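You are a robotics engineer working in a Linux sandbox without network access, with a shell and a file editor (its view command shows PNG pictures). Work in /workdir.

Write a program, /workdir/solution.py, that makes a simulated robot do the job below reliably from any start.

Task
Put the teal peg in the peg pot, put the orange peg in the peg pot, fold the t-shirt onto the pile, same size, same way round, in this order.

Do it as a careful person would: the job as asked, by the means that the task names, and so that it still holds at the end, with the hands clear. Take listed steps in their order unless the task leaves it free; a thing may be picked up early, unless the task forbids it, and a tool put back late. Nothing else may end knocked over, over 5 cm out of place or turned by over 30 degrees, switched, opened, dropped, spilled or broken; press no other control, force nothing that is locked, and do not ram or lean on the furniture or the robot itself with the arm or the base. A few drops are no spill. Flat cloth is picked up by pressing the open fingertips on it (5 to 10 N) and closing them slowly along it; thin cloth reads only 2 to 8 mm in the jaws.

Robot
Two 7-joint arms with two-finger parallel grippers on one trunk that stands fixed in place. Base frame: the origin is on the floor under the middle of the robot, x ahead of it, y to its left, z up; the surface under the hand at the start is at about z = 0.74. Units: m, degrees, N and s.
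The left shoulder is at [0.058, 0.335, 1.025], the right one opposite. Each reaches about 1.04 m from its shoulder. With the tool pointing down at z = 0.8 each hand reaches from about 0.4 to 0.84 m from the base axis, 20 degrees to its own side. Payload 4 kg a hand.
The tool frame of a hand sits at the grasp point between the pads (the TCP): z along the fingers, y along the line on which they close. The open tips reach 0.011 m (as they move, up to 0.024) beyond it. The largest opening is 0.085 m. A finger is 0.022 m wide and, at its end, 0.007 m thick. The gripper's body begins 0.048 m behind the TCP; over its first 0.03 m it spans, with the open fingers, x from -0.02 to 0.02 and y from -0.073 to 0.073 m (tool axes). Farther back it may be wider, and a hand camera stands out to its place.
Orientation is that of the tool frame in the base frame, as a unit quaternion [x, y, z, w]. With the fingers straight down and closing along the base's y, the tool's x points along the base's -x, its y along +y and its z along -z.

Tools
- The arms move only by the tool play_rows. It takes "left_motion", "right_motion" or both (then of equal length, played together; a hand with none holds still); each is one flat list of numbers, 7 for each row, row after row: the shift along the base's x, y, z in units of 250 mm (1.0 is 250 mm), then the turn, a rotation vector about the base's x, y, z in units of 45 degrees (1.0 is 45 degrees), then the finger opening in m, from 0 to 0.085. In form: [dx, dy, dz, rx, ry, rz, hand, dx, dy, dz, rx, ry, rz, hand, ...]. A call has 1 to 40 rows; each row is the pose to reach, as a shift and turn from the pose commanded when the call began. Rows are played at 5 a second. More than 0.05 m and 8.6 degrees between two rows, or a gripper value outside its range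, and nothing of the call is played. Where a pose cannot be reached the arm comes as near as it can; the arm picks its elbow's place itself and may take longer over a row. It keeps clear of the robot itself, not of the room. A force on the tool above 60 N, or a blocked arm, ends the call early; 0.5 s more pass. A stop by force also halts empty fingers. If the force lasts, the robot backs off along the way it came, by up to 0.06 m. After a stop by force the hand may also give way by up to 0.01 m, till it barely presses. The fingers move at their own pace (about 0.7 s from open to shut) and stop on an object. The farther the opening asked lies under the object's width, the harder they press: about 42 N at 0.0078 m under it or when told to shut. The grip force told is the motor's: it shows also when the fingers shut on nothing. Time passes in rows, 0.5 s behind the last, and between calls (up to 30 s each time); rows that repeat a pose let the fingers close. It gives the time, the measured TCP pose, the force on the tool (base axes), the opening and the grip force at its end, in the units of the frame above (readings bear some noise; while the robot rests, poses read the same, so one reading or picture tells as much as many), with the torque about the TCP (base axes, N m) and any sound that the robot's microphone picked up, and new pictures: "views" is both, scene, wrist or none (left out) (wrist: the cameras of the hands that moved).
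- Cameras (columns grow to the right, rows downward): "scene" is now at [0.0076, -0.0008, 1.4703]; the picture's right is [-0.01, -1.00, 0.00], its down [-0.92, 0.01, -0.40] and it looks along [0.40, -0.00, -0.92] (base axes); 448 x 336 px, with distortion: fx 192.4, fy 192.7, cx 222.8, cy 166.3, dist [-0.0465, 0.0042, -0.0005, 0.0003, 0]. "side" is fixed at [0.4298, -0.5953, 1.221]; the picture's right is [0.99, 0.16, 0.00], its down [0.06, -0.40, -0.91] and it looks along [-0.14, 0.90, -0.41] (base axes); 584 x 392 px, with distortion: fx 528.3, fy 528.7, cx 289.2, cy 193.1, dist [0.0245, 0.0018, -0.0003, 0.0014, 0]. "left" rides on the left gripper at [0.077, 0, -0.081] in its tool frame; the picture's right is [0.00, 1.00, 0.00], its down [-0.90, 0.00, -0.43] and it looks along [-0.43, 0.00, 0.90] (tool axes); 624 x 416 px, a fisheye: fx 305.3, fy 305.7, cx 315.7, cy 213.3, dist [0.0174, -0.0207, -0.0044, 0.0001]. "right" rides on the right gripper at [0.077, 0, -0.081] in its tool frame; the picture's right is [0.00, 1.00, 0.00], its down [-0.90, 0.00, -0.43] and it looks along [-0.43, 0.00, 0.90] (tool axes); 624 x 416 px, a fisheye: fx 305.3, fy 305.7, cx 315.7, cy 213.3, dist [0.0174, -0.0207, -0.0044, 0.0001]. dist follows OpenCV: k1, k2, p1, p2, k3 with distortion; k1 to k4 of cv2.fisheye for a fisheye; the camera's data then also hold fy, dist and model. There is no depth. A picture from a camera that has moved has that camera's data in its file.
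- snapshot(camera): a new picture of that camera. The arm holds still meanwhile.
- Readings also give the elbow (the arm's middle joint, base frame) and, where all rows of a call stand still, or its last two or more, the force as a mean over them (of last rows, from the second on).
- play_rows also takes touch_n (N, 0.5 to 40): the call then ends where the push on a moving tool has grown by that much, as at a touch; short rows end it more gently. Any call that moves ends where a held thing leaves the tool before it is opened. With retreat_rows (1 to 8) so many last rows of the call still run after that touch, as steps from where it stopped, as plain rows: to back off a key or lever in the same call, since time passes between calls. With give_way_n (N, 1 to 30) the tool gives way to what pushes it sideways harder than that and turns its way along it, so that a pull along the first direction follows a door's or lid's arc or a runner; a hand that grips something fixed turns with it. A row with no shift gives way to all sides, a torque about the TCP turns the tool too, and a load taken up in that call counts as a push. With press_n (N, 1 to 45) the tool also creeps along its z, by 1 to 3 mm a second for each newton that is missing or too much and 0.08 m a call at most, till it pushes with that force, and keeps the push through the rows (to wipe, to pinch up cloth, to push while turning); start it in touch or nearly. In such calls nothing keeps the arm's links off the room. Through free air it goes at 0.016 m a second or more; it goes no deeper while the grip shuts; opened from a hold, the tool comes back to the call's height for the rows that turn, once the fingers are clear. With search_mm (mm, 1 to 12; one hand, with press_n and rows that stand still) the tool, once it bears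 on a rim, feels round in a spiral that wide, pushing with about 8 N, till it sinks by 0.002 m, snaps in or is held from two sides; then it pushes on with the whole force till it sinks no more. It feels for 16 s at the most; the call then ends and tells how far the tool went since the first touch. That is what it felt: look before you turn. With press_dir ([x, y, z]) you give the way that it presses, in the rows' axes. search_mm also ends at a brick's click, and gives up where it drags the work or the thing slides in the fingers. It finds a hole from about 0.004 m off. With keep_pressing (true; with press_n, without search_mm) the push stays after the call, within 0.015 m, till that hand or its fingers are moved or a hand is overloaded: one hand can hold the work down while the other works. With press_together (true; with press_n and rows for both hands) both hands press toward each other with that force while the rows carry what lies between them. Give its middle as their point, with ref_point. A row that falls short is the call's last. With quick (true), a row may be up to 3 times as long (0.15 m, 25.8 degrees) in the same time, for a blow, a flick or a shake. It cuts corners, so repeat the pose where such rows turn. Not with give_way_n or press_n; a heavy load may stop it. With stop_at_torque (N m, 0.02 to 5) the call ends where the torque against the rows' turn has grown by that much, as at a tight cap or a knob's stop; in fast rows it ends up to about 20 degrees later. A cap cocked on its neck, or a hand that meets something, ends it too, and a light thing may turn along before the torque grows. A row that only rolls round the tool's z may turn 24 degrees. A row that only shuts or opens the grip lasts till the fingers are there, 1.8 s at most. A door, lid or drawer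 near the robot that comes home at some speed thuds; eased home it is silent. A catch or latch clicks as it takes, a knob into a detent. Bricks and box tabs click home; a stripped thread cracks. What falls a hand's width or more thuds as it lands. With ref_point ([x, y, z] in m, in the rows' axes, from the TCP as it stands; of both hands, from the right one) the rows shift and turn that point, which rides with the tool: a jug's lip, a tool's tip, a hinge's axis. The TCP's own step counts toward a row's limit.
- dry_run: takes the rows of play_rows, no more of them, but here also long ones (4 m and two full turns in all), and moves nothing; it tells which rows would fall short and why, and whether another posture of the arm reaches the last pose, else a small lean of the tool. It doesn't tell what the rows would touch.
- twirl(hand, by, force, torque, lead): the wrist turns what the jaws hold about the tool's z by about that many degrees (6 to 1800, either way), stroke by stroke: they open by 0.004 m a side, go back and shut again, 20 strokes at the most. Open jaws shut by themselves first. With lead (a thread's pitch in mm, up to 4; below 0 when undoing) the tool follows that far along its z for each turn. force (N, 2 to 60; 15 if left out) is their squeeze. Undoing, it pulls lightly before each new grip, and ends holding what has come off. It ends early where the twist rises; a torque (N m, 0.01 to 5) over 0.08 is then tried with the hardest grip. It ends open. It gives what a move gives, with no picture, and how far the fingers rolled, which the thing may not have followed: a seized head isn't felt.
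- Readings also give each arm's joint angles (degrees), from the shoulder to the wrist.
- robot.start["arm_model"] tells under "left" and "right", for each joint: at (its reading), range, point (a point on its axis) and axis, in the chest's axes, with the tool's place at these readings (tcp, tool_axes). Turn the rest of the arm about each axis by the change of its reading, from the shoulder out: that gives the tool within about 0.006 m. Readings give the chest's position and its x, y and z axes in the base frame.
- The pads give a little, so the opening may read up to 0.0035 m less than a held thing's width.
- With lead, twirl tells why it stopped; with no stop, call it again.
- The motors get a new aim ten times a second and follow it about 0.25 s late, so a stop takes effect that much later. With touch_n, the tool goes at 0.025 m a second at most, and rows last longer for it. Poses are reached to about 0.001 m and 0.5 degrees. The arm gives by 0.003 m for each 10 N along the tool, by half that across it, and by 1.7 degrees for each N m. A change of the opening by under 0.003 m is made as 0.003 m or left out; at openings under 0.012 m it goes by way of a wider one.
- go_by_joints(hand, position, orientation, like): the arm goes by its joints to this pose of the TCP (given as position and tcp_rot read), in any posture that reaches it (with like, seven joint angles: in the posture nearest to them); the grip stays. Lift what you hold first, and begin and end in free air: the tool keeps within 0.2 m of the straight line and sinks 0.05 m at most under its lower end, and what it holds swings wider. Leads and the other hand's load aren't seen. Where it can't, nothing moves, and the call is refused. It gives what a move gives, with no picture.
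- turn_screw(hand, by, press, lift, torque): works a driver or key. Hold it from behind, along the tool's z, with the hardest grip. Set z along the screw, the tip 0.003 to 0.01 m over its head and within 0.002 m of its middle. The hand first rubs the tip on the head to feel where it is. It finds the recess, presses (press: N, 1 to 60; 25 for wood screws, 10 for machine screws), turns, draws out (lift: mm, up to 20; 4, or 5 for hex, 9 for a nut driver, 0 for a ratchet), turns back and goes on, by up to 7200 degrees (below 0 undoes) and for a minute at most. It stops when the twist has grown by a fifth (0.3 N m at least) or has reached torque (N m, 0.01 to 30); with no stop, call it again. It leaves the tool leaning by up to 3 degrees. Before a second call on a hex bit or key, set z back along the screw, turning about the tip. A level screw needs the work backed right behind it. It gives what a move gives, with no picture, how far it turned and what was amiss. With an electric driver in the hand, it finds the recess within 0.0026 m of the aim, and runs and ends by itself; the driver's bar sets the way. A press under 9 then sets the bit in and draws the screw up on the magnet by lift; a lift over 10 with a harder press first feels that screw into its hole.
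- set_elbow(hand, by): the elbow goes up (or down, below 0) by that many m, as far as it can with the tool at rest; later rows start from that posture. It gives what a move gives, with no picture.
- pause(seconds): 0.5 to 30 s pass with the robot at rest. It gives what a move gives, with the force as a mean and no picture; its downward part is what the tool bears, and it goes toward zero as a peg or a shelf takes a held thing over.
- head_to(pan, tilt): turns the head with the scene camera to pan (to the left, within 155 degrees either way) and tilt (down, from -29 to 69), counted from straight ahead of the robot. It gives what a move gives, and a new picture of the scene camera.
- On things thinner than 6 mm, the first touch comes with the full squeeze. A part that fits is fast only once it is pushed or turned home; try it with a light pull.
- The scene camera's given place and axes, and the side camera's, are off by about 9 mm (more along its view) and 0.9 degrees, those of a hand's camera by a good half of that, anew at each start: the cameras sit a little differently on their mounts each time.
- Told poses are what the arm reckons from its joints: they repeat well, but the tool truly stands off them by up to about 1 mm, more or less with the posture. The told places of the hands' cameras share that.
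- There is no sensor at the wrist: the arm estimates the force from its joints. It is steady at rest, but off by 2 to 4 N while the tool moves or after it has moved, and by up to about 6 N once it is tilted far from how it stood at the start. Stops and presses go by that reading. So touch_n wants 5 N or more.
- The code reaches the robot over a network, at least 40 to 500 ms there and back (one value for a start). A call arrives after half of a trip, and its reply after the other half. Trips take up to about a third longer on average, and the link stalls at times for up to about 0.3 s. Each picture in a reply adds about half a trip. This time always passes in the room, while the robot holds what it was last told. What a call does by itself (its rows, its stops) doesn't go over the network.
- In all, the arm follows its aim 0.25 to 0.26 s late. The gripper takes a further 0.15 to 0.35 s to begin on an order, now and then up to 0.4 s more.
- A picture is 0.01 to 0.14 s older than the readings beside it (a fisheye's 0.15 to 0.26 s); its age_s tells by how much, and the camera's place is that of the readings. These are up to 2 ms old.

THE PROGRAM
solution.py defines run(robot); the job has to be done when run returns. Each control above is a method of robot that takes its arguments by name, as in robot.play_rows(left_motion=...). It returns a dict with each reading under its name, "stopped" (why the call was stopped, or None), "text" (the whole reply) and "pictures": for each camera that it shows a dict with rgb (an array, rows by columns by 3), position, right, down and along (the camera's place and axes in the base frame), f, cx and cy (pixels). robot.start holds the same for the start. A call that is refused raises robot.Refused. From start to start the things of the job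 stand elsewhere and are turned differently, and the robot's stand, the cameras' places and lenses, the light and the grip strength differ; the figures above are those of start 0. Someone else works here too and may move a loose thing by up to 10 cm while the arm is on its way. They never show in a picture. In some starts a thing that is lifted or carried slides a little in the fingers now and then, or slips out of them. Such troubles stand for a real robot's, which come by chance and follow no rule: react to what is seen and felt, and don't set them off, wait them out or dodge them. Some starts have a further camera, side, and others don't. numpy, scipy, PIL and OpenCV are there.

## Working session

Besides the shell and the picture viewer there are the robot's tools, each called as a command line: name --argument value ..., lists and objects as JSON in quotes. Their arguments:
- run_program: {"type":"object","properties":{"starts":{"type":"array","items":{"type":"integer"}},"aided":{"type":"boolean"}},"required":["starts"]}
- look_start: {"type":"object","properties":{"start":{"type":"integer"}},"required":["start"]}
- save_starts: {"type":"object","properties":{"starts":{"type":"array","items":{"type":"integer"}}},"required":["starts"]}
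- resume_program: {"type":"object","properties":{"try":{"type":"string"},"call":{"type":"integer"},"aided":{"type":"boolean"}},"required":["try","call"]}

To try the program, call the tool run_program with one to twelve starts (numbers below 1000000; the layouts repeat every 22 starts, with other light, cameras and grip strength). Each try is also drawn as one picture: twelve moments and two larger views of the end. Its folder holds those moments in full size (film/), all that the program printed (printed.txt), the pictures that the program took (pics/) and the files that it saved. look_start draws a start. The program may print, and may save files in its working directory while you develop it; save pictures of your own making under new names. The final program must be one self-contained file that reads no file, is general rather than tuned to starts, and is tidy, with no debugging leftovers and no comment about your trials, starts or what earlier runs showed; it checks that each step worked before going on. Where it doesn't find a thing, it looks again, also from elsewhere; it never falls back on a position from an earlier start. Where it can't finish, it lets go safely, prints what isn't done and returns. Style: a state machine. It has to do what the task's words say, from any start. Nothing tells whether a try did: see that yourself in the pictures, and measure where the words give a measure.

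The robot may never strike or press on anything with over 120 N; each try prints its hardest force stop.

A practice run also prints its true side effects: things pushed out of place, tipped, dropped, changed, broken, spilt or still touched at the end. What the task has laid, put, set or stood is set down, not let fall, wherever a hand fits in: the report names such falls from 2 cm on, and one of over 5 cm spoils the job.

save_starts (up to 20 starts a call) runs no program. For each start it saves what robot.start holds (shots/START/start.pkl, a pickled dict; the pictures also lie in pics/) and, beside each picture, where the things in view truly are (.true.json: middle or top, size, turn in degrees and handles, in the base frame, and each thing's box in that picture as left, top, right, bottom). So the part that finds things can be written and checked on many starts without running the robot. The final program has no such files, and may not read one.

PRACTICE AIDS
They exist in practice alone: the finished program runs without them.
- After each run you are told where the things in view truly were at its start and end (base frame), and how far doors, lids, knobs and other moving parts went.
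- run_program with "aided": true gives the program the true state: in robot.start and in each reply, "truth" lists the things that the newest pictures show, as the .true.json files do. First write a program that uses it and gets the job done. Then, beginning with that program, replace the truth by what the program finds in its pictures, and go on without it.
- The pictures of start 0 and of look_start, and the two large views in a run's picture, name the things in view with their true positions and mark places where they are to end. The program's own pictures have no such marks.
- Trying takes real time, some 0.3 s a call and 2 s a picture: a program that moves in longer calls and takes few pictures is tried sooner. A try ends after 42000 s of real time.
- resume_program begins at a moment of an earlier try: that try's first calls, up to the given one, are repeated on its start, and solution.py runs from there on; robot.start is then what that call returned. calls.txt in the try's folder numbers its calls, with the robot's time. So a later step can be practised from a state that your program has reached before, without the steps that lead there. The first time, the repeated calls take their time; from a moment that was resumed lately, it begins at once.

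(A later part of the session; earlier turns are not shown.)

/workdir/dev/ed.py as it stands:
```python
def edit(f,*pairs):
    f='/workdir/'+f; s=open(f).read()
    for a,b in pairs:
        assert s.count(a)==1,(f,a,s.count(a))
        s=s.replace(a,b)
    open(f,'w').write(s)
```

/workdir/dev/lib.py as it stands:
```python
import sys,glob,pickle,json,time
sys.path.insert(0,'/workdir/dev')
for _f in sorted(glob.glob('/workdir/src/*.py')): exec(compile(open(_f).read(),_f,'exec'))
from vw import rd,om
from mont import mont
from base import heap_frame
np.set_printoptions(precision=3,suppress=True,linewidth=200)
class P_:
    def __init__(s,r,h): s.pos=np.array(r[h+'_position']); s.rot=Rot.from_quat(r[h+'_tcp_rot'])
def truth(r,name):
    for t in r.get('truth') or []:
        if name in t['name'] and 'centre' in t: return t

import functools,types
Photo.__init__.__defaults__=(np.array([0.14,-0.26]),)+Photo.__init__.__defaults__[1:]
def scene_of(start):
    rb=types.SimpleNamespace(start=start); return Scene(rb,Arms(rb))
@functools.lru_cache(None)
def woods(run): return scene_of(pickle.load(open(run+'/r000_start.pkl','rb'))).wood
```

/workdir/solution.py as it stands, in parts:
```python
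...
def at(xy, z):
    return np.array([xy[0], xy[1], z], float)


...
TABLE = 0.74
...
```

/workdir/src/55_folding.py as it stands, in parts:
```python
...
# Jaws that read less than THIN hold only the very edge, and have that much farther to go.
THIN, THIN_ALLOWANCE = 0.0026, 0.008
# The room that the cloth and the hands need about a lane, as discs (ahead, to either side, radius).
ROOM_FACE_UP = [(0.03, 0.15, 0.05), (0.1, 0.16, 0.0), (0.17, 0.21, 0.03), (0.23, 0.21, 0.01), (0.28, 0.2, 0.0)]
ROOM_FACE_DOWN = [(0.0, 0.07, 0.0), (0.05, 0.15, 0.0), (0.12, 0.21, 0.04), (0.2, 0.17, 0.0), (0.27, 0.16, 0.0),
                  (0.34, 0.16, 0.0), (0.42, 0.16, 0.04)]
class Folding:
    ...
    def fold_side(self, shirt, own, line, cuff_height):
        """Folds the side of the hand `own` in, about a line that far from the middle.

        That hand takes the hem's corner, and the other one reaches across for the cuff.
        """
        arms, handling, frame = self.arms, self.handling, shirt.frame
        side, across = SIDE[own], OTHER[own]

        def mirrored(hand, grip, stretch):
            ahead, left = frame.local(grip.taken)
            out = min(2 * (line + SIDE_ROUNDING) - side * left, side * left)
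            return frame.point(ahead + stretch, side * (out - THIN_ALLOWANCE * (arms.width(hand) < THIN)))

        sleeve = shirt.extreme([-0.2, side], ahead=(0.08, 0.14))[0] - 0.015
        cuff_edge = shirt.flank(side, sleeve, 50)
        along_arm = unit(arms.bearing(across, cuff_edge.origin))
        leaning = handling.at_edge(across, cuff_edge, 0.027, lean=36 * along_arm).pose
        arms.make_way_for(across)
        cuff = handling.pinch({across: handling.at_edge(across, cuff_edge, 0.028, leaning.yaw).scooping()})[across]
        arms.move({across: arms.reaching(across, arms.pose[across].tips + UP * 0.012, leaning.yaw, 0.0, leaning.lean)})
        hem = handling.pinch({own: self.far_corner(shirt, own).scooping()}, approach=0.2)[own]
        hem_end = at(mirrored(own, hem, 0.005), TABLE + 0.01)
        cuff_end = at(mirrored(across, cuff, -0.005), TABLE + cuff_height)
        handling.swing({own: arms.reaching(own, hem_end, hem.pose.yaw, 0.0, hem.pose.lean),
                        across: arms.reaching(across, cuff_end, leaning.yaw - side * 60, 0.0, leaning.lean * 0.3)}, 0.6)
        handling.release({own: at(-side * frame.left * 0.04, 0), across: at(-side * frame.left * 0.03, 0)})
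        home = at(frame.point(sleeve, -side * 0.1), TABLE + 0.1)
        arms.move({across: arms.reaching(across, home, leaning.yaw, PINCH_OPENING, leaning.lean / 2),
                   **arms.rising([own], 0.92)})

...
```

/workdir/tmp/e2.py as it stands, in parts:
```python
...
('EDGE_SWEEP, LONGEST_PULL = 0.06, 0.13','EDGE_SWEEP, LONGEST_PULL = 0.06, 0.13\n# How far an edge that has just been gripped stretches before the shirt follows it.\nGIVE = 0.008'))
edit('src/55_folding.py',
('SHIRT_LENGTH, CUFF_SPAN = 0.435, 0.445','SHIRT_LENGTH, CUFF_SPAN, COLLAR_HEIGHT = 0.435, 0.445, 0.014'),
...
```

View /workdir/tmp/a.png

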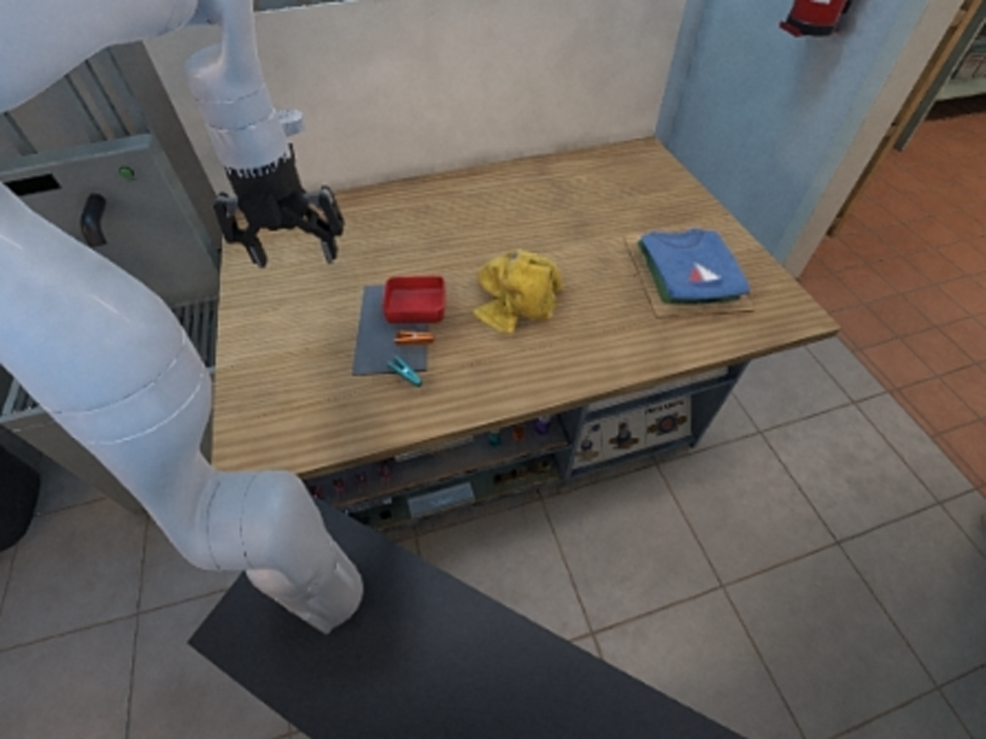

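```bash
cd /workdir && python - <<'E'
import sys; sys.path.insert(0,'dev')
from ed import edit
edit('src/55_folding.py',
("""THIN, THIN_ALLOWANCE = 0.0026, 0.008
""","""THIN, THIN_ALLOWANCE = 0.0026, 0.008
# How much farther the hem's corner is drawn as it is swept flat.
HEM_DRAG = 0.011
"""),
("""        hem_end = at(mirrored(own, hem, 0.005), TABLE + 0.01)
""","""        hem_end = at(mirrored(own, hem, 0.005) + side * HEM_DRAG * frame.left, TABLE + 0.01)
"""))
E
cat src/*.py > solution.py; cat src/*.py | awk 'length>120'; python -m pyflakes solution.py 2>&1 | head; python dev/fake2.py "range(22)" 2>&1 | tail -30; cat src/*.py > solution.py; head -5 solution.py
```

```text
python3.13: No module named pyflakes
0 stage 7 t 276 awake 86 calls 99 pics 26  | creep 0.0 short 0.0 skew 20
1 stage 7 t 272 awake 86 calls 98 pics 26  | creep 0.0 short 0.0 skew 20
2 stage 7 t 276 awake 86 calls 99 pics 26  | creep -1.7 short 0.0 skew 20
3 stage 7 t 283 awake 86 calls 100 pics 26  | creep -2.0 short 0.0 skew 20
4 stage 7 t 277 awake 87 calls 98 pics 26  | creep -3.1 short 0.0 skew 20
5 stage 7 t 272 awake 86 calls 97 pics 26 put_teal_peg:pot=0.00461(c16 [0.55 0.27 0.77] [ 0.35 -0.52  1.06]) | creep 0.0 short 0.0 skew 20
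6 stage 7 t 278 awake 86 calls 100 pics 26 put_orange_peg:lim=3.56(c22 [  38   33  -13  138   47   26 -171] [-38   6  -5  98   1  76   0]) | creep 0.0 short 0.0 skew 20
7 stage 7 t 276 awake 86 calls 99 pics 26  | creep -2.3 short 0.0 skew 20
8 stage 7 t 277 awake 87 calls 99 pics 26  | creep -1.2 short 0.0 skew 20
9 stage 7 t 281 awake 86 calls 99 pics 26  | creep -7.8 short 0.0 skew 20
10 stage 7 t 278 awake 87 calls 98 pics 26  | creep -5.1 short 0.0 skew 20
11 stage 8 t 293 awake 93 calls 103 pics 26  | creep 4.7 short 0.044 skew 30
12 stage 8 t 290 awake 94 calls 100 pics 26  | creep 4.9 short 0.072 skew 30
13 stage 7 t 274 awake 86 calls 97 pics 26  | creep -0.4 short 0.0 skew 20
14 stage 0 t 75 awake 0 calls 32 pics 11  | Giving up: the right hand can't reach [0.82 0.35 0.74]
Not done: the t-shirt isn't folded neatly on the pile
15 stage 8 t 289 awake 93 calls 102 pics 26  | creep -8.0 short 0.02 skew 20
16 stage 7 t 274 awake 85 calls 97 pics 26  | creep -3.3 short 0.0 skew 20
17 stage 7 t 285 awake 86 calls 99 pics 26  | creep -9.0 short 0.0 skew 20
18 stage 7 t 282 awake 87 calls 99 pics 26  | creep -0.4 short 0.0 skew 20
19 stage 7 t 276 awake 87 calls 99 pics 26  | creep -1.3 short 0.0 skew 20
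20 stage 7 t 278 awake 87 calls 98 pics 26  | creep -1.6 short 0.0 skew 30
21 stage 7 t 285 awake 87 calls 98 pics 26  | creep -0.1 short 0.0 skew 20
"""Puts the teal and the orange peg into the peg pot, then folds the t-shirt onto the pile.

The job is a state machine (see Job). Each state looks, acts, checks what came of it and
names the state to go on with. Lengths are in m and angles in degrees, in the base frame.
"""
```

```bash
cd /workdir && cat dev/xf3.py; for b in 025 026 027 028 029; do echo == $b; python dev/xf3.py $b 2>&1 | cut -c1-220; done
```

```text
import sys; sys.path.insert(0,'/workdir/dev')
from lib import *
import re
for f in sorted(glob.glob(f'/workdir/runs/{sys.argv[1]}_start*/log.txt')):
    st=None; T={}; pin=None; creep=0; short=None; pile=None; W={}
    for l in open(f):
        if l.startswith('== '): st=l[3:].strip()
        m=re.search(r"TRUE own (.*) neck (\[.*?\]) open .* top (\S+) corners (.*)",l)
        if m: T.setdefault(st,[]).append([np.array(eval(g)) for g in m.groups()])
        if "PINCH {'tag': 'fold_" in l:
            pin=eval(l.split('PINCH')[1]); W.setdefault(st,[]).extend(round(h[3]*1e3,1) for h in pin['hands'].values())
        if 'CREEP' in l: creep=float(l.split()[1])
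        if 'SHORT' in l: short=l.split()[1:3]
        m=re.match(r' +search pile (\{.*\})',l)
        if m: d=eval(m.group(1)); pile=Frame(np.array(d['origin']),d['angle'])
    if 'straighten' not in T: continue
    n=int(f.split('start')[1].split('/')[0]); H=pin['hands']; ang=wrap(H['left'][1]-90,180)
    fr=Frame((np.array(H['left'][0][:2])+H['right'][0][:2])/2,ang); L=lambda p,fr=fr:fr.local(np.asarray(p)[...,:2])*1000
    a=T['fold_right_side'][-1]; b=T['fold_across'][-1]; c=T['straighten'][0]; hem=lambda t,fr=fr:L(t[0][:2],fr).mean(0)
    I=lambda v:str(np.round(v).astype(int).tolist()).replace(' ','')
    print(n,'L%d'%(n%22),'hem',I(hem(a)[1]),'moved',*[I(hem(t)-hem(a)) for t in T['fold_across']],'| neck',I(L(a[1])[1]),*[I(L(t[1])) for t in T['fold_across'][1:]],'aside',round(-creep*1e3),'| pile neck',I(L(c[1],pile)),'hem',I(hem(c,pile)),'creep',I(L(c[1],pile)[1]-hem(c,pile)[1]-L(b[1])[1]+hem(b)[1]),*short,*W.values())
== 025
== 026
== 027
== 028
383 L9 hem 6 moved [-3,-9] | neck 8 aside 7 | pile neck [101,22] hem [74,4] creep -4 0.0 20 [3.6, 4.4] [2.4, 2.8] [6.4, 4.0]
384 L10 hem -5 moved [-9,-11] | neck 9 aside 7 | pile neck [95,11] hem [68,-21] creep -9 0.0 20 [3.5, 4.0] [2.7, 2.5] [4.0, 3.5]
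386 L12 hem -1 moved [-3,-13] | neck 15 aside 8 | pile neck [104,-4] hem [62,-43] creep 9 0.036 30 [4.8, 1.9] [3.6, 2.4] [3.1, 3.6]
389 L15 hem 9 moved [-4,3] | neck 7 aside 11 | pile neck [100,3] hem [65,14] creep -23 0.012 20 [4.9, 3.0] [3.4, 2.3] [3.4, 4.2]
391 L17 hem -6 moved [-7,7] | neck -6 aside 10 | pile neck [100,-4] hem [70,-1] creep -10 0.012 20 [4.0, 3.6] [3.2, 4.8] [3.2, 3.6]
395 L21 hem -7 moved [-12,5] | neck -3 aside 0 | pile neck [-48,47] hem [82,-2] creep 5 0.0 20 [3.6, 3.2] [2.4, 4.0] [4.0, 2.4]
405 L9 hem -5 moved [-4,7] | neck -16 aside 7 | pile neck [104,-25] hem [68,-4] creep -6 0.0 20 [2.4, 2.4] [2.7, 2.4] [3.1, 3.1]
406 L10 hem 16 moved [-7,7] | neck -4 aside 6 | pile neck [96,-7] hem [50,18] creep -7 0.0 20 [3.2, 3.2] [2.4, 2.4] [5.3, 4.4]
408 L12 hem 1 moved [-10,0] | neck 0 aside 8 | pile neck [99,10] hem [64,7] creep 6 0.048 30 [3.2, 3.5] [2.8, 3.2] [3.2, 3.8]
411 L15 hem -2 moved [-21,12] | neck -3 aside 11 | pile neck [97,-6] hem [62,7] creep -5 0.016 20 [6.7, 2.9] [3.1, 2.9] [4.8, 4.1]
413 L17 hem -2 moved [-14,5] | neck 4 aside 10 | pile neck [105,-1] hem [53,7] creep -16 0.012 30 [2.3, 3.1] [4.4, 2.3] [4.4, 6.5]
417 L21 hem -10 moved [-2,-12] | neck 13 aside 0 | pile neck [88,31] hem [64,-13] creep 6 0.0 20 [3.2, 3.8] [2.6, 3.2] [3.8, 3.8]
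== 029
440 L0 hem -2 moved [0,0] [0,1] [1,2] | neck 10 [366,9] [417,9] aside 0 | pile neck [100,11] hem [85,2] creep 0 0.0 20 [3.5, 2.1] [3.8, 2.4] [4.6, 4.6]
442 L2 hem -5 moved [-12,8] [-8,4] [-9,4] | neck 0 [370,-4] [422,3] aside 2 | pile neck [97,-3] hem [61,-5] creep -1 0.0 20 [2.9, 3.1] [1.9, 3.6] [6.5, 3.1]
443 L3 hem 3 moved [0,0] [2,1] [2,0] | neck -8 [367,-9] [409,-3] aside 2 | pile neck [94,-1] hem [81,4] creep 1 0.0 20 [4.3, 1.9] [2.8, 3.1] [2.5, 3.1]
447 L7 hem 7 moved [0,0] [2,-1] [2,-2] | neck 4 [368,7] [424,7] aside 3 | pile neck [96,8] hem [80,5] creep 1 0.0 20 [4.9, 2.3] [3.2, 2.3] [3.6, 5.6]
449 L9 hem 0 moved [0,0] [9,0] [10,0] | neck 7 [356,18] [398,16] aside 7 | pile neck [91,3] hem [76,-15] creep 2 0.0 20 [2.4, 3.1] [2.4, 2.4] [4.3, 2.9]
450 L10 hem 1 moved [-1,0] [0,-1] [0,-2] | neck 10 [361,15] [422,22] aside 6 | pile neck [92,12] hem [59,-5] creep -5 0.0 20 [2.3, 2.1] [3.2, 2.3] [4.8, 5.3]
452 L12 hem 7 moved [0,-1] [4,-4] [5,-3] | neck 2 [367,1] [421,1] aside 0 | pile neck [98,-30] hem [73,-7] creep -21 0.04 30 [3.2, 2.0] [2.0, 2.4] [6.0, 6.0]
453 L13 hem -5 moved [0,0] [1,-5] [16,-7] | neck 1 [357,7] [422,1] aside 0 | pile neck [93,5] hem [84,-8] creep 0 0.0 20 [4.6, 2.8] [2.8, 2.4] [2.8, 3.2]
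457 L17 hem 9 moved [0,0] [4,1] [7,2] | neck 9 [358,9] [424,23] aside 7 | pile neck [99,-1] hem [72,7] creep -20 0.004 30 [3.2, 4.5] [2.9, 4.5] [3.2, 4.5]
460 L20 hem 9 moved [0,0] [3,2] [5,2] | neck 12 [366,7] [418,6] aside -1 | pile neck [90,22] hem [75,21] creep 6 0.016 30 [3.6, 2.3] [2.3, 2.1] [2.3, 3.2]
461 L21 hem -12 moved [0,0] [3,1] [4,2] | neck -1 [362,-10] [424,-2] aside 0 | pile neck [77,-7] hem [55,-16] creep 1 0.0 20 [2.9, 3.5] [3.5, 2.9] [2.9, 3.5]
```

run_program --starts '[234,235,236,237,238,239,240,241,242,243,244,245]'

```text
start 234: the program ran to its end; ended at 94 s after 33 calls; force stops 0; side effects: none; picture: runs/031_start234/film.png
truly, at the start (base frame, m): teal peg middle [0.43, 0.447, 0.753], turned 78.0 degrees; peg pot top [0.586, 0.529, 0.75], turned 120.0 degrees; orange peg middle [0.506, 0.477, 0.754], turned 118.0 degrees; yellow t-shirt middle [0.724, 0.354, 0.775], its own corners (two of the hem, then the upper outer ends) [[0.697, 0.317, 0.743], [0.73, 0.342, 0.741], [0.808, 0.337, 0.741], [0.636, 0.411, 0.741]], the middle of its top edge [0.751, 0.403, 0.746], 20% lying open; peg mat middle [0.522, 0.543, 0.743], turned -58.0 degrees; peg pot middle [0.586, 0.529, 0.766], turned 120.0 degrees
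truly, at the end (base frame, m): teal peg middle [0.577, 0.546, 0.758], turned 31.0 degrees; peg pot top [0.586, 0.529, 0.75], turned 120.0 degrees; orange peg middle [0.595, 0.512, 0.758], turned 31.0 degrees; yellow t-shirt middle [0.724, 0.354, 0.775], its own corners (two of the hem, then the upper outer ends) [[0.697, 0.317, 0.743], [0.73, 0.342, 0.741], [0.808, 0.337, 0.741], [0.636, 0.411, 0.741]], the middle of its top edge [0.751, 0.403, 0.746], 20% lying open; peg mat middle [0.522, 0.543, 0.743], turned -58.0 degrees; peg pot middle [0.586, 0.529, 0.766], turned 120.0 degrees
Giving up: the right hand can't reach [0.82 0.34 0.74]
Not done: the t-shirt isn't folded neatly on the pile

start 235: the program ran to its end; ended at 331 s after 107 calls; force stops 0; side effects: none; picture: runs/031_start235/film.png
truly, at the start (base frame, m): teal peg middle [0.536, -0.003, 0.752], turned 127.0 degrees; peg pot top [0.654, 0.086, 0.75], turned -100.0 degrees; orange peg middle [0.557, 0.093, 0.754], turned -91.0 degrees; yellow t-shirt middle [0.609, -0.232, 0.775], its own corners (two of the hem, then the upper outer ends) [[0.566, -0.248, 0.743], [0.607, -0.245, 0.741], [0.67, -0.292, 0.741], [0.566, -0.137, 0.741]], the middle of its top edge [0.658, -0.206, 0.746], 21% lying open; peg mat middle [0.594, 0.096, 0.743], turned -85.0 degrees; peg pot middle [0.654, 0.086, 0.766], turned -100.0 degrees
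truly, at the end (base frame, m): teal peg middle [0.656, 0.107, 0.759], turned 170.0 degrees; peg pot top [0.654, 0.086, 0.75], turned -100.0 degrees; orange peg middle [0.65, 0.064, 0.758], turned 168.0 degrees; yellow t-shirt middle [0.614, -0.584, 0.806], its own corners (two of the hem, then the upper outer ends) [[0.652, -0.498, 0.797], [0.728, -0.59, 0.795], [0.612, -0.583, 0.796], [0.608, -0.576, 0.805]], the middle of its top edge [0.709, -0.526, 0.792], 27% lying open; folded blue t-shirt middle [0.623, -0.58, 0.78], turned -62.0 degrees; folded green t-shirt middle [0.629, -0.576, 0.759], turned -64.0 degrees; clothes board middle [0.625, -0.574, 0.744], turned -63.0 degrees

start 236: the program ran to its end; ended at 306 s after 100 calls; force stops 0; side effects: none; picture: runs/031_start236/film.png
truly, at the start (base frame, m): teal peg middle [0.513, 0.11, 0.754], turned -179.0 degrees; peg pot top [0.682, 0.12, 0.75], turned -79.0 degrees; orange peg middle [0.508, 0.267, 0.748], turned 13.0 degrees; yellow t-shirt middle [0.505, -0.068, 0.775], its own corners (two of the hem, then the upper outer ends) [[0.46, -0.059, 0.743], [0.497, -0.078, 0.741], [0.526, -0.151, 0.741], [0.52, 0.035, 0.741]], the middle of its top edge [0.561, -0.072, 0.746], 20% lying open; peg mat middle [0.629, 0.141, 0.743], turned -86.0 degrees; peg pot middle [0.682, 0.12, 0.766], turned -79.0 degrees
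truly, at the end (base frame, m): teal peg middle [0.681, 0.14, 0.758], turned -168.0 degrees; peg pot top [0.682, 0.12, 0.75], turned -79.0 degrees; orange peg middle [0.687, 0.1, 0.758], turned 11.0 degrees; yellow t-shirt middle [0.59, -0.502, 0.805], its own corners (two of the hem, then the upper outer ends) [[0.676, -0.472, 0.805], [0.683, -0.521, 0.805], [0.58, -0.49, 0.802], [0.6, -0.53, 0.814]], the middle of its top edge [0.698, -0.495, 0.796], 25% lying open; folded blue t-shirt middle [0.601, -0.503, 0.78], turned -88.0 degrees; folded green t-shirt middle [0.611, -0.499, 0.759], turned -91.0 degrees; clothes board middle [0.606, -0.499, 0.744], turned -90.0 degrees

start 237: the program ran to its end; ended at 400 s after 118 calls; force stops 0; side effects: none; picture: runs/031_start237/film.png
truly, at the start (base frame, m): teal peg middle [0.53, 0.059, 0.752], turned -96.0 degrees; peg pot top [0.71, 0.115, 0.75], turned -103.0 degrees; orange peg middle [0.623, 0.146, 0.754], turned 54.0 degrees; yellow t-shirt middle [0.582, -0.125, 0.775], its own corners (two of the hem, then the upper outer ends) [[0.536, -0.116, 0.743], [0.573, -0.135, 0.741], [0.602, -0.208, 0.741], [0.595, -0.022, 0.741]], the middle of its top edge [0.637, -0.129, 0.746], 21% lying open; peg mat middle [0.646, 0.129, 0.743], turned -103.0 degrees; peg pot middle [0.71, 0.115, 0.766], turned -103.0 degrees
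truly, at the end (base frame, m): teal peg middle [0.713, 0.133, 0.758], turned -14.0 degrees; peg pot top [0.71, 0.115, 0.75], turned -103.0 degrees; orange peg middle [0.708, 0.092, 0.758], turned -13.0 degrees; yellow t-shirt middle [0.683, -0.577, 0.804], its own corners (two of the hem, then the upper outer ends) [[0.764, -0.54, 0.799], [0.768, -0.583, 0.8], [0.686, -0.549, 0.803], [0.722, -0.584, 0.811]], the middle of its top edge [0.778, -0.512, 0.792], 29% lying open; folded blue t-shirt middle [0.685, -0.565, 0.78], turned -72.0 degrees
Not done: the t-shirt isn't folded neatly on the pile

start 238: the program ran to its end; ended at 405 s after 122 calls; force stops 0; side effects: none; picture: runs/031_start238/film.png
truly, at the start (base frame, m): teal peg middle [0.412, 0.047, 0.751], turned 37.0 degrees; peg pot top [0.308, 0.103, 0.748], turned 166.0 degrees; orange peg middle [0.474, 0.105, 0.754], turned -25.0 degrees; yellow t-shirt middle [0.477, -0.161, 0.775], its own corners (two of the hem, then the upper outer ends) [[0.431, -0.165, 0.743], [0.472, -0.173, 0.741], [0.52, -0.235, 0.741], [0.462, -0.058, 0.741]], the middle of its top edge [0.531, -0.149, 0.746], 21% lying open; peg mat middle [0.473, 0.132, 0.743], turned -106.0 degrees; peg pot middle [0.307, 0.103, 0.764], turned 166.0 degrees; folded blue t-shirt middle [0.42, -0.558, 0.78], turned -101.0 degrees; folded green t-shirt middle [0.43, -0.559, 0.759], turned -104.0 degrees; clothes board middle [0.426, -0.554, 0.744], turned -103.0 degrees
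truly, at the end (base frame, m): teal peg middle [0.29, 0.109, 0.755], turned -100.0 degrees; peg pot top [0.309, 0.103, 0.748], turned 166.0 degrees; orange peg middle [0.329, 0.1, 0.758], turned -100.0 degrees; yellow t-shirt middle [0.42, -0.558, 0.805], its own corners (two of the hem, then the upper outer ends) [[0.499, -0.562, 0.798], [0.486, -0.589, 0.8], [0.445, -0.555, 0.795], [0.43, -0.548, 0.805]], the middle of its top edge [0.501, -0.571, 0.811], 24% lying open; folded blue t-shirt middle [0.42, -0.558, 0.78], turned -101.0 degrees; folded green t-shirt middle [0.43, -0.559, 0.759], turned -104.0 degrees; clothes board middle [0.426, -0.554, 0.744], turned -103.0 degrees

start 239: the program ran to its end; ended at 320 s after 105 calls; force stops 0; side effects: none; picture: runs/031_start239/film.png
truly, at the start (base frame, m): teal peg middle [0.416, 0.131, 0.753], turned 41.0 degrees; peg pot top [0.587, 0.196, 0.75], turned 88.0 degrees; orange peg middle [0.311, 0.135, 0.748], turned -32.0 degrees; yellow t-shirt middle [0.455, -0.217, 0.775], its own corners (two of the hem, then the upper outer ends) [[0.412, -0.233, 0.743], [0.453, -0.23, 0.741], [0.516, -0.277, 0.741], [0.412, -0.122, 0.741]], the middle of its top edge [0.504, -0.191, 0.747], 20% lying open; peg pot middle [0.587, 0.196, 0.766], turned 88.0 degrees; peg mat middle [0.526, 0.212, 0.743], turned -88.0 degrees
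truly, at the end (base frame, m): teal peg middle [0.603, 0.207, 0.758], turned -1.0 degrees; peg pot top [0.6, 0.19, 0.75], turned 90.0 degrees; orange peg middle [0.601, 0.167, 0.758], turned -2.0 degrees; yellow t-shirt middle [0.562, -0.545, 0.807], its own corners (two of the hem, then the upper outer ends) [[0.65, -0.537, 0.8], [0.642, -0.591, 0.799], [0.565, -0.542, 0.797], [0.574, -0.587, 0.804]], the middle of its top edge [0.657, -0.566, 0.792], 24% lying open; folded blue t-shirt middle [0.569, -0.55, 0.78], turned -107.0 degrees; folded green t-shirt middle [0.579, -0.549, 0.759], turned -110.0 degrees; clothes board middle [0.575, -0.547, 0.744], turned -108.0 degrees

start 240: the program ran to its end; ended at 325 s after 101 calls; force stops 0; side effects: none; picture: runs/031_start240/film.png
truly, at the start (base frame, m): teal peg middle [0.593, 0.146, 0.754], turned 137.0 degrees; peg pot top [0.725, 0.173, 0.75], turned -106.0 degrees; orange peg middle [0.455, 0.146, 0.748], turned -58.0 degrees; yellow t-shirt middle [0.626, -0.208, 0.775], its own corners (two of the hem, then the upper outer ends) [[0.581, -0.22, 0.743], [0.623, -0.221, 0.741], [0.682, -0.272, 0.741], [0.591, -0.109, 0.741]], the middle of its top edge [0.676, -0.186, 0.747], 20% lying open; peg mat middle [0.662, 0.191, 0.743], turned -106.0 degrees; peg pot middle [0.725, 0.173, 0.766], turned -106.0 degrees
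truly, at the end (base frame, m): teal peg middle [0.731, 0.193, 0.758], turned 163.0 degrees; peg pot top [0.725, 0.173, 0.75], turned -106.0 degrees; orange peg middle [0.724, 0.153, 0.758], turned -16.0 degrees; yellow t-shirt middle [0.692, -0.511, 0.805], its own corners (two of the hem, then the upper outer ends) [[0.775, -0.517, 0.8], [0.769, -0.585, 0.798], [0.707, -0.472, 0.805], [0.692, -0.525, 0.806]], the middle of its top edge [0.794, -0.548, 0.792], 25% lying open; folded blue t-shirt middle [0.699, -0.53, 0.78], turned -106.0 degrees

start 241: the program ran to its end; ended at 325 s after 104 calls; force stops 0; side effects: none; picture: runs/031_start241/film.png
truly, at the start (base frame, m): teal peg middle [0.519, 0.437, 0.748], turned -60.0 degrees; peg pot top [0.712, 0.611, 0.75], turned -83.0 degrees; orange peg middle [0.624, 0.519, 0.753], turned -47.0 degrees; yellow t-shirt middle [0.648, 0.234, 0.775], its own corners (two of the hem, then the upper outer ends) [[0.603, 0.224, 0.743], [0.644, 0.222, 0.741], [0.701, 0.167, 0.741], [0.618, 0.334, 0.741]], the middle of its top edge [0.7, 0.254, 0.746], 20% lying open; folded blue t-shirt middle [0.563, -0.138, 0.78], turned -61.0 degrees; folded green t-shirt middle [0.569, -0.133, 0.759], turned -64.0 degrees; clothes board middle [0.565, -0.131, 0.744], turned -62.0 degrees; peg mat middle [0.647, 0.602, 0.743], turned -83.0 degrees
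truly, at the end (base frame, m): teal peg middle [0.712, 0.63, 0.758], turned -172.0 degrees; peg pot top [0.712, 0.611, 0.75], turned -83.0 degrees; orange peg middle [0.715, 0.592, 0.758], turned 6.0 degrees; yellow t-shirt middle [0.55, -0.14, 0.807], its own corners (two of the hem, then the upper outer ends) [[0.614, -0.099, 0.799], [0.634, -0.147, 0.8], [0.551, -0.133, 0.803], [0.549, -0.175, 0.803]], the middle of its top edge [0.637, -0.067, 0.792], 24% lying open; peg mat middle [0.647, 0.602, 0.743], turned -83.0 degrees

start 242: the program ran to its end; ended at 310 s after 100 calls; force stops 0; side effects: none; picture: runs/031_start242/film.png
truly, at the start (base frame, m): teal peg middle [0.343, 0.136, 0.748], turned -1.0 degrees; peg pot top [0.522, 0.25, 0.75], turned -118.0 degrees; orange peg middle [0.369, 0.228, 0.752], turned -71.0 degrees; yellow t-shirt middle [0.351, -0.04, 0.775], its own corners (two of the hem, then the upper outer ends) [[0.305, -0.037, 0.743], [0.344, -0.051, 0.741], [0.383, -0.119, 0.741], [0.351, 0.065, 0.741]], the middle of its top edge [0.406, -0.036, 0.746], 21% lying open; peg pot middle [0.522, 0.25, 0.766], turned -118.0 degrees; peg mat middle [0.465, 0.281, 0.743], turned -118.0 degrees
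truly, at the end (base frame, m): teal peg middle [0.533, 0.267, 0.758], turned -29.0 degrees; peg pot top [0.522, 0.25, 0.75], turned -118.0 degrees; orange peg middle [0.511, 0.232, 0.758], turned -30.0 degrees; yellow t-shirt middle [0.368, -0.471, 0.807], its own corners (two of the hem, then the upper outer ends) [[0.421, -0.418, 0.792], [0.47, -0.478, 0.795], [0.359, -0.429, 0.802], [0.382, -0.507, 0.812]], the middle of its top edge [0.464, -0.428, 0.792], 24% lying open; folded blue t-shirt middle [0.377, -0.467, 0.78], turned -70.0 degrees; folded green t-shirt middle [0.385, -0.458, 0.759], turned -72.0 degrees; clothes board middle [0.38, -0.461, 0.744], turned -71.0 degrees; peg mat middle [0.465, 0.281, 0.743], turned -118.0 degrees; peg pot middle [0.522, 0.25, 0.766], turned -118.0 degrees

start 243: the program ran to its end; ended at 325 s after 102 calls; force stops 0; side effects: none; picture: runs/031_start243/film.png
truly, at the start (base frame, m): teal peg middle [0.398, 0.088, 0.753], turned -152.0 degrees; peg pot top [0.575, 0.172, 0.75], turned -68.0 degrees; orange peg middle [0.375, 0.255, 0.748], turned 132.0 degrees; yellow t-shirt middle [0.469, -0.026, 0.775], its own corners (two of the hem, then the upper outer ends) [[0.425, -0.04, 0.743], [0.466, -0.039, 0.741], [0.527, -0.088, 0.741], [0.429, 0.069, 0.747]], the middle of its top edge [0.519, -0.002, 0.747], 21% lying open; peg mat middle [0.515, 0.148, 0.743], turned -68.0 degrees; peg pot middle [0.575, 0.172, 0.766], turned -68.0 degrees
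truly, at the end (base frame, m): teal peg middle [0.569, 0.19, 0.758], turned -159.0 degrees; peg pot top [0.575, 0.172, 0.75], turned -68.0 degrees; orange peg middle [0.582, 0.153, 0.758], turned -157.0 degrees; yellow t-shirt middle [0.541, -0.471, 0.805], its own corners (two of the hem, then the upper outer ends) [[0.631, -0.437, 0.801], [0.629, -0.499, 0.798], [0.544, -0.441, 0.796], [0.553, -0.505, 0.804]], the middle of its top edge [0.647, -0.477, 0.792], 25% lying open; folded blue t-shirt middle [0.551, -0.474, 0.78], turned -91.0 degrees; folded green t-shirt middle [0.561, -0.472, 0.759], turned -93.0 degrees; clothes board middle [0.556, -0.469, 0.744], turned -92.0 degrees

start 244: the program ran to its end; ended at 324 s after 101 calls; force stops 0; side effects: none; picture: runs/031_start244/film.png
truly, at the start (base frame, m): teal peg middle [0.346, 0.082, 0.748], turned 167.0 degrees; peg pot top [0.616, 0.165, 0.75], turned -85.0 degrees; orange peg middle [0.478, 0.106, 0.754], turned -52.0 degrees; yellow t-shirt middle [0.473, -0.146, 0.775], its own corners (two of the hem, then the upper outer ends) [[0.427, -0.145, 0.743], [0.466, -0.157, 0.741], [0.507, -0.224, 0.741], [0.468, -0.042, 0.741]], the middle of its top edge [0.527, -0.139, 0.746], 20% lying open; peg mat middle [0.552, 0.159, 0.743], turned -85.0 degrees; peg pot middle [0.616, 0.165, 0.766], turned -85.0 degrees; folded blue t-shirt middle [0.499, -0.565, 0.78], turned -111.0 degrees; folded green t-shirt middle [0.508, -0.562, 0.759], turned -113.0 degrees; clothes board middle [0.506, -0.563, 0.744], turned -112.0 degrees
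truly, at the end (base frame, m): teal peg middle [0.612, 0.184, 0.758], turned -174.0 degrees; peg pot top [0.617, 0.164, 0.75], turned -85.0 degrees; orange peg middle [0.623, 0.146, 0.758], turned 5.0 degrees; yellow t-shirt middle [0.494, -0.56, 0.807], its own corners (two of the hem, then the upper outer ends) [[0.585, -0.565, 0.792], [0.569, -0.623, 0.796], [0.505, -0.517, 0.812], [0.49, -0.583, 0.804]], the middle of its top edge [0.596, -0.601, 0.792], 23% lying open; folded blue t-shirt middle [0.499, -0.565, 0.78], turned -111.0 degrees; folded green t-shirt middle [0.508, -0.562, 0.759], turned -113.0 degrees; clothes board middle [0.506, -0.563, 0.744], turned -112.0 degrees

start 245: the program ran to its end; ended at 455 s after 137 calls; force stops 0; side effects: none; picture: runs/031_start245/film.png
truly, at the start (base frame, m): teal peg middle [0.359, 0.001, 0.754], turned 110.0 degrees; peg pot top [0.52, 0.089, 0.75], turned -85.0 degrees; orange peg middle [0.418, 0.08, 0.754], turned -91.0 degrees; yellow t-shirt middle [0.365, -0.263, 0.775], its own corners (two of the hem, then the upper outer ends) [[0.319, -0.264, 0.743], [0.359, -0.275, 0.741], [0.404, -0.339, 0.741], [0.355, -0.159, 0.741]], the middle of its top edge [0.419, -0.254, 0.746], 20% lying open; peg pot middle [0.52, 0.089, 0.766], turned -85.0 degrees; peg mat middle [0.455, 0.083, 0.743], turned -85.0 degrees
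truly, at the end (base frame, m): teal peg middle [0.524, 0.108, 0.758], turned -174.0 degrees; peg pot top [0.524, 0.091, 0.75], turned -84.0 degrees; orange peg middle [0.528, 0.07, 0.758], turned 5.0 degrees; yellow t-shirt middle [0.339, -0.62, 0.805], its own corners (two of the hem, then the upper outer ends) [[0.427, -0.593, 0.806], [0.418, -0.63, 0.799], [0.34, -0.628, 0.795], [0.343, -0.659, 0.815]], the middle of its top edge [0.445, -0.611, 0.794], 24% lying open; folded blue t-shirt middle [0.35, -0.618, 0.78], turned -89.0 degrees; folded green t-shirt middle [0.36, -0.614, 0.759], turned -92.0 degrees; clothes board middle [0.355, -0.613, 0.744], turned -90.0 degrees
```

```bash
cd /workdir && cp solution.py old/solution_031.py && cp -r src old/src_031 && python dev/ev.py 031 "range(235,246)" 4
```

```text
235 looks 6 pile [217, 180] size [221, 201] overhang back/collar [-1, 6] right/left [13, 9] fill 0.86
236 looks 6 pile [216, 179] size [223, 195] overhang back/collar [2, 5] right/left [3, 14] fill 0.86
237 looks 6 pile [218, 179] size [231, 185] overhang back/collar [-1, 14] right/left [30, -24] fill 0.87
237 looks 6 pile [218, 179] size [227, 207] overhang back/collar [-4, 13] right/left [25, 3] fill 0.84
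237 looks 6 pile [218, 179] size [224, 213] overhang back/collar [-6, 11] right/left [29, 5] fill 0.84
237 looks 6 pile [218, 179] size [219, 218] overhang back/collar [-8, 9] right/left [36, 4] fill 0.85
238 looks 9 pile [217, 180] size [208, 183] overhang back/collar [-6, -3] right/left [1, 2] fill 0.9
239 looks 6 pile [218, 180] size [216, 195] overhang back/collar [-4, 3] right/left [2, 13] fill 0.82
240 looks 6 pile [216, 180] size [216, 180] overhang back/collar [4, -5] right/left [-11, 11] fill 0.88
241 looks 6 pile [217, 180] size [217, 183] overhang back/collar [0, -1] right/left [-1, 4] fill 0.86
242 looks 6 pile [217, 179] size [215, 191] overhang back/collar [1, -2] right/left [3, 8] fill 0.86
243 looks 6 pile [218, 179] size [218, 186] overhang back/collar [4, -3] right/left [-4, 10] fill 0.89
244 looks 6 pile [217, 179] size [217, 181] overhang back/collar [-6, 6] right/left [-2, 4] fill 0.86
245 looks 11 pile [214, 178] size [223, 178] overhang back/collar [6, 4] right/left [1, 0] fill 0.85
```

View /workdir/tmp/a.png

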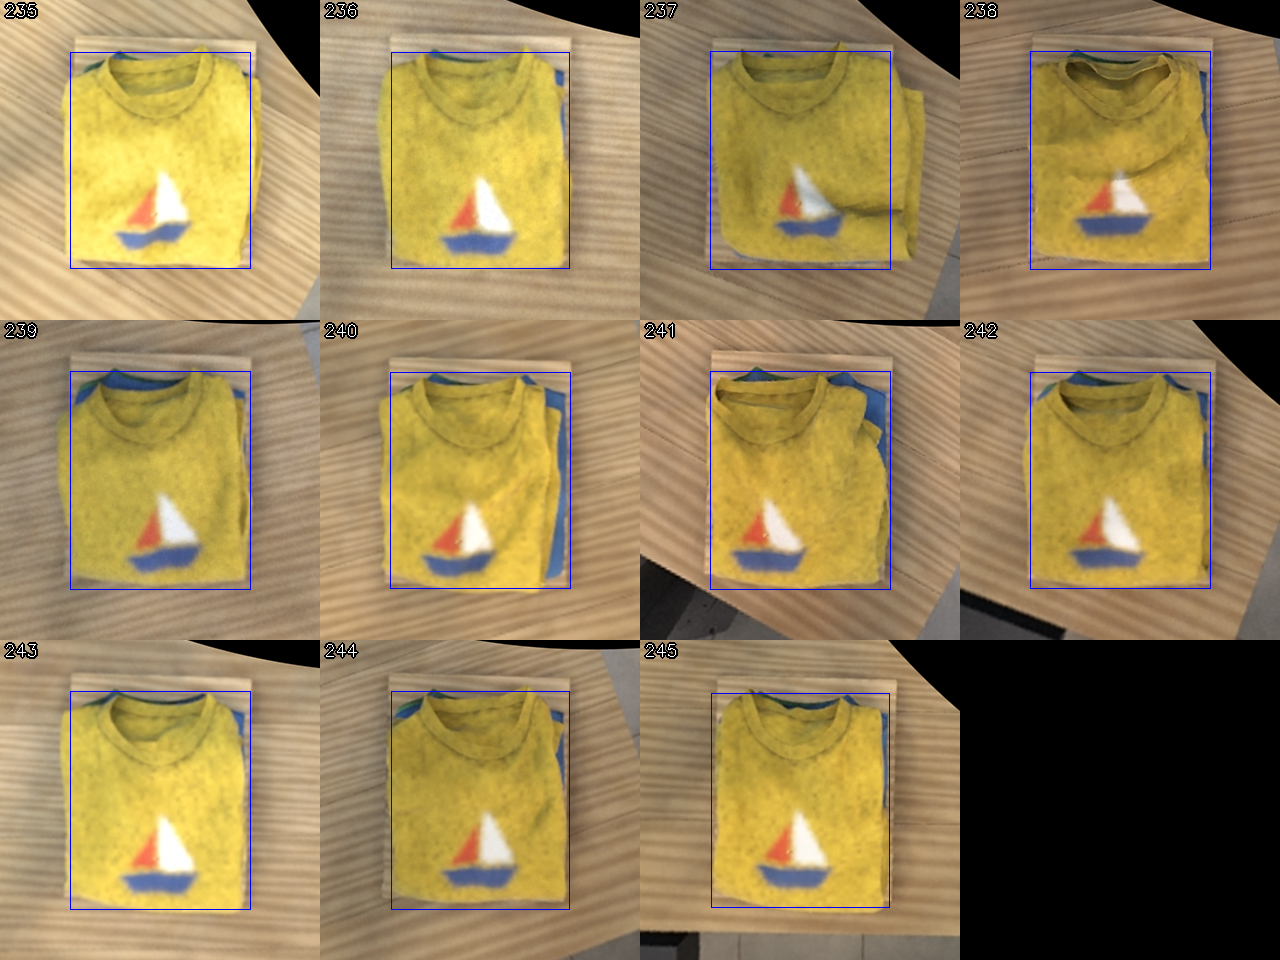

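```bash
cd /workdir && cat dev/seq.py; python dev/seq.py "[('031',237),('031',241),('031',238),('031',245)]"
```

```text
# the last looks of runs, each in the lane's frame, plus the pile: seq.py "[('028',n),...]" [count]
import sys; sys.path.insert(0,'/workdir/dev')
from ev import *
from multiprocessing import Pool
CNT=int(sys.argv[2]) if len(sys.argv)>2 else 4
def enh(im):
    g=cv2.cvtColor(im,cv2.COLOR_BGR2LAB).astype(np.float32); L=g[...,0]; L[:]=np.clip(165+(L-cv2.GaussianBlur(L,(0,0),20))*1.7,0,255); return cv2.cvtColor(g.astype(np.uint8),cv2.COLOR_LAB2BGR)
def aim(phs):
    g=[p.ground([p.project(pose_of(p.data).pos+pose_of(p.data).rot.apply(CAMERA+.36*CLEAR_SIGHT))],CLOTH)[0] for p in sorted(phs,key=lambda p:-p.position[1])]
    return Frame(np.mean(g,0),heading(g[0]-g[1])-90)
def one(key):
    R=Run(*key); two=[k for k in R.looks if k and len(R.looks[k])==2]; row=[]
    for i,k in enumerate(two[-CNT:]):
        phs=R.photos(k); fr=aim(phs); last=k==two[-1]
        im,px=view(phs,fr,.76 if last else .746,.16 if last else .256,.001 if last else .0016)
        im=enh(im); im[::4,160]=(255,0,0); row.append(im)
    pile=None; end=np.zeros((320,320,3),np.uint8)
    for k in [k for k in R.looks if k>two[-1] and 'right' in R.looks[k]]:
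        phs=R.photos(k); o=pile and find_shirt(phs,pile.centre,PILE_TOP+.012)
        if o and pile.distance(o.centre)<0:
            end,px=view(phs,pile.frame,.803,.16,.001); end=enh(end); h=np.array([pile.length,pile.width])/2; cv2.polylines(end,[px(np.array([[1,1],[1,-1],[-1,-1],[-1,1]])*h)],True,(255,0,0),1); break
        pile=find_pile(phs[0],ANY) or pile
    return [r[:320,:320] for r in row]+[end[:320,:320]]
if __name__=='__main__':
    keys=eval(sys.argv[1])
    with Pool(2) as p: rows=p.map(one,keys)
    cv2.imwrite('/workdir/tmp/a.png',mont([im for r in rows for im in r],CNT+1,[f'{k[1]} L{k[1]%22}' for k,r in zip(keys,rows) for _ in r]))
```

View /workdir/tmp/a.png

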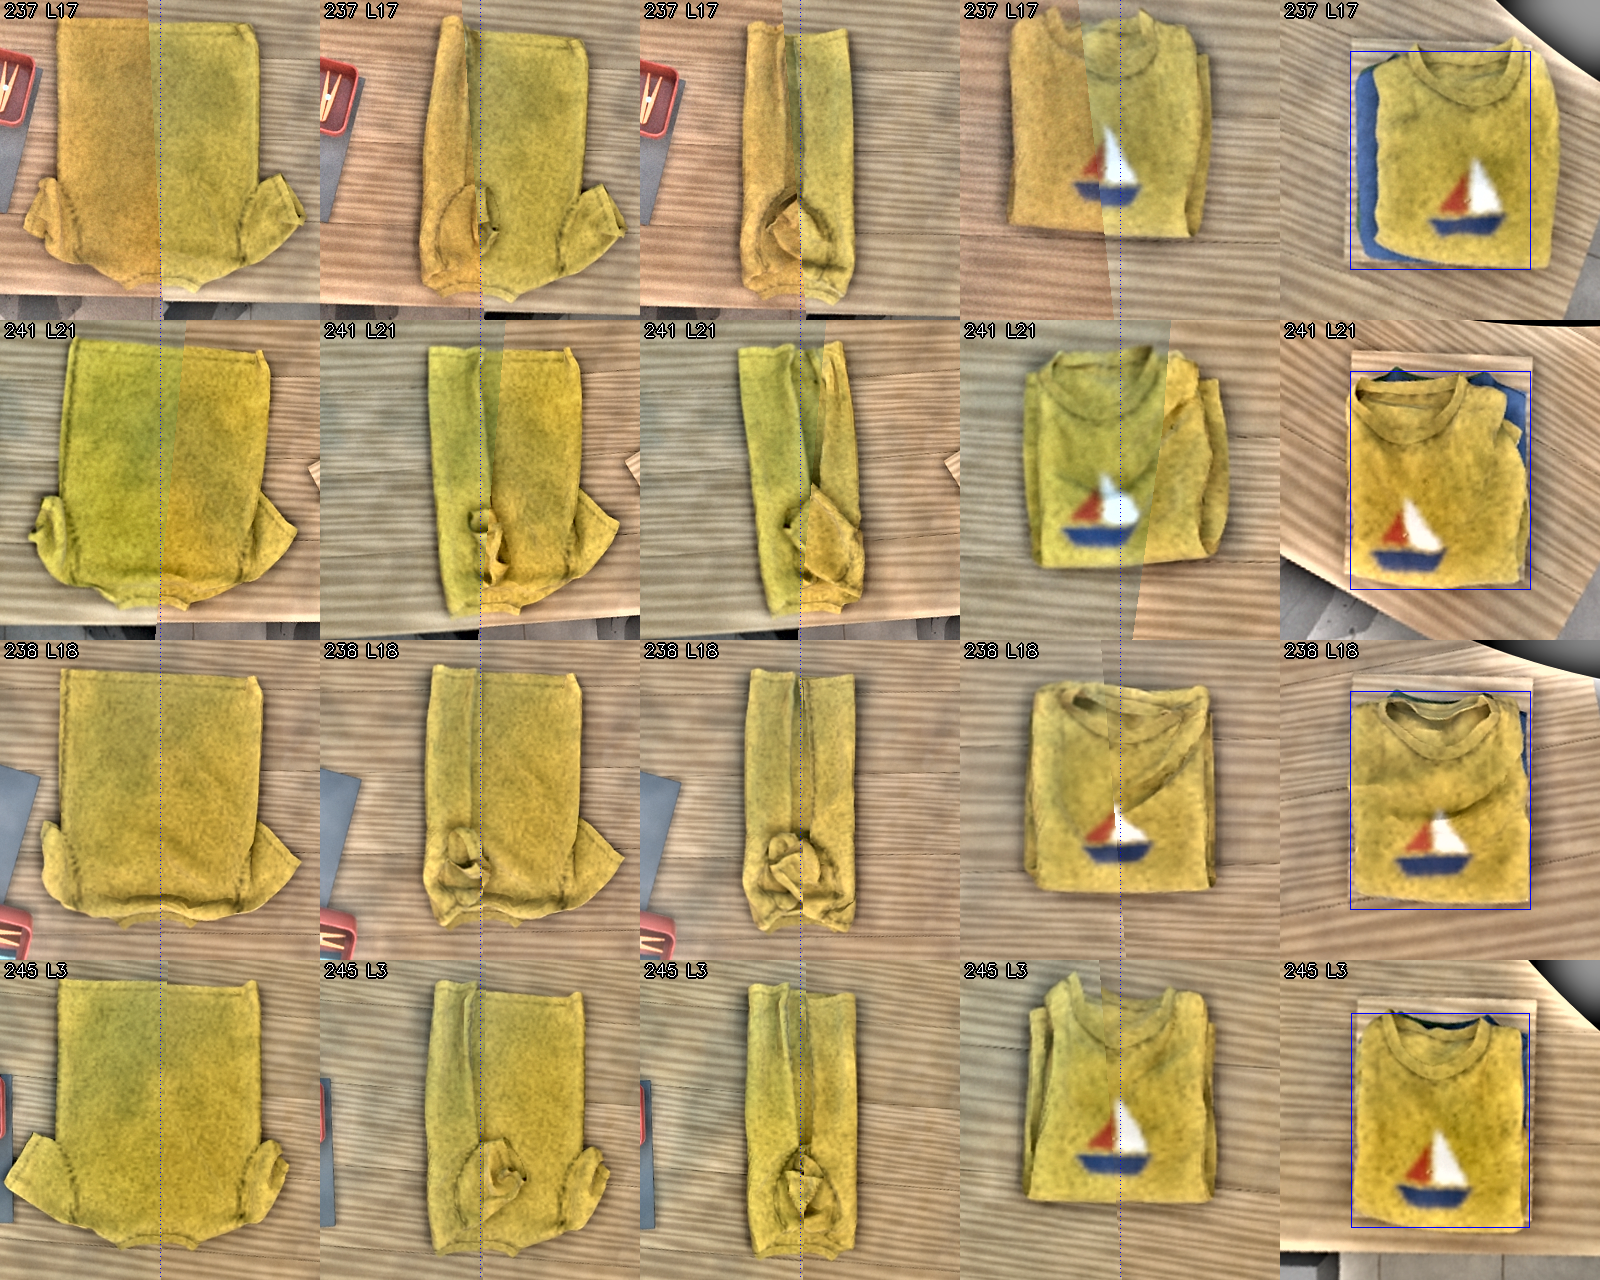

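```bash
cd /workdir && sed -n '88,120p' runs/031_start237/calls.txt | cut -c1-260; ls runs/031_start237/film runs/031_start237/pics | grep -v json | tr '\n' ' '
```

```text
88 305.5 s play_rows
89 311.1 s play_rows
90 312.6 s play_rows
91 316.0 s play_rows
92 321.5 s play_rows
93 323.8 s play_rows
94 327.2 s play_rows
95 333.5 s play_rows
96 338.6 s go_by_joints
97 342.1 s play_rows
98 344.9 s play_rows
99 346.3 s play_rows
100 349.3 s play_rows
101 351.7 s play_rows
102 354.3 s play_rows
103 357.4 s play_rows
104 360.2 s play_rows
105 361.6 s play_rows
106 364.5 s play_rows
107 366.7 s play_rows
108 369.5 s play_rows
109 372.6 s play_rows
110 375.4 s play_rows
111 376.7 s play_rows
112 379.6 s play_rows
113 381.8 s play_rows
114 384.3 s play_rows
115 387.5 s play_rows
116 391.1 s play_rows
117 395.1 s play_rows
118 399.6 s play_rows
runs/031_start237/film: 00_0s.png 01_26s.png 02_48s.png 03_71s.png 04_95s.png 05_115s.png 06_151s.png 07_181s.png 08_229s.png 09_287s.png 10_342s.png 11_400s.png  runs/031_start237/pics: 000_left.png 000_right.png 000_scene.png 000_side.png 006_scene.png 007_right.png 008_right.png 010_right.png 011_right.png 014_left.png 016_left.png 017_left.png 030_left.png 031_left.png 044_left.png 045_left.png 048_right.png 060_left.png 060_right.png 070_left.png 070_right.png 080_left.png 080_right.png 096_left.png 096_right.png 110_left.png 110_right.png 118_left.png 118_right.png 120_right.png 131_right.png 138_right.png 145_right.png 152_right.png 154_left.png 
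```

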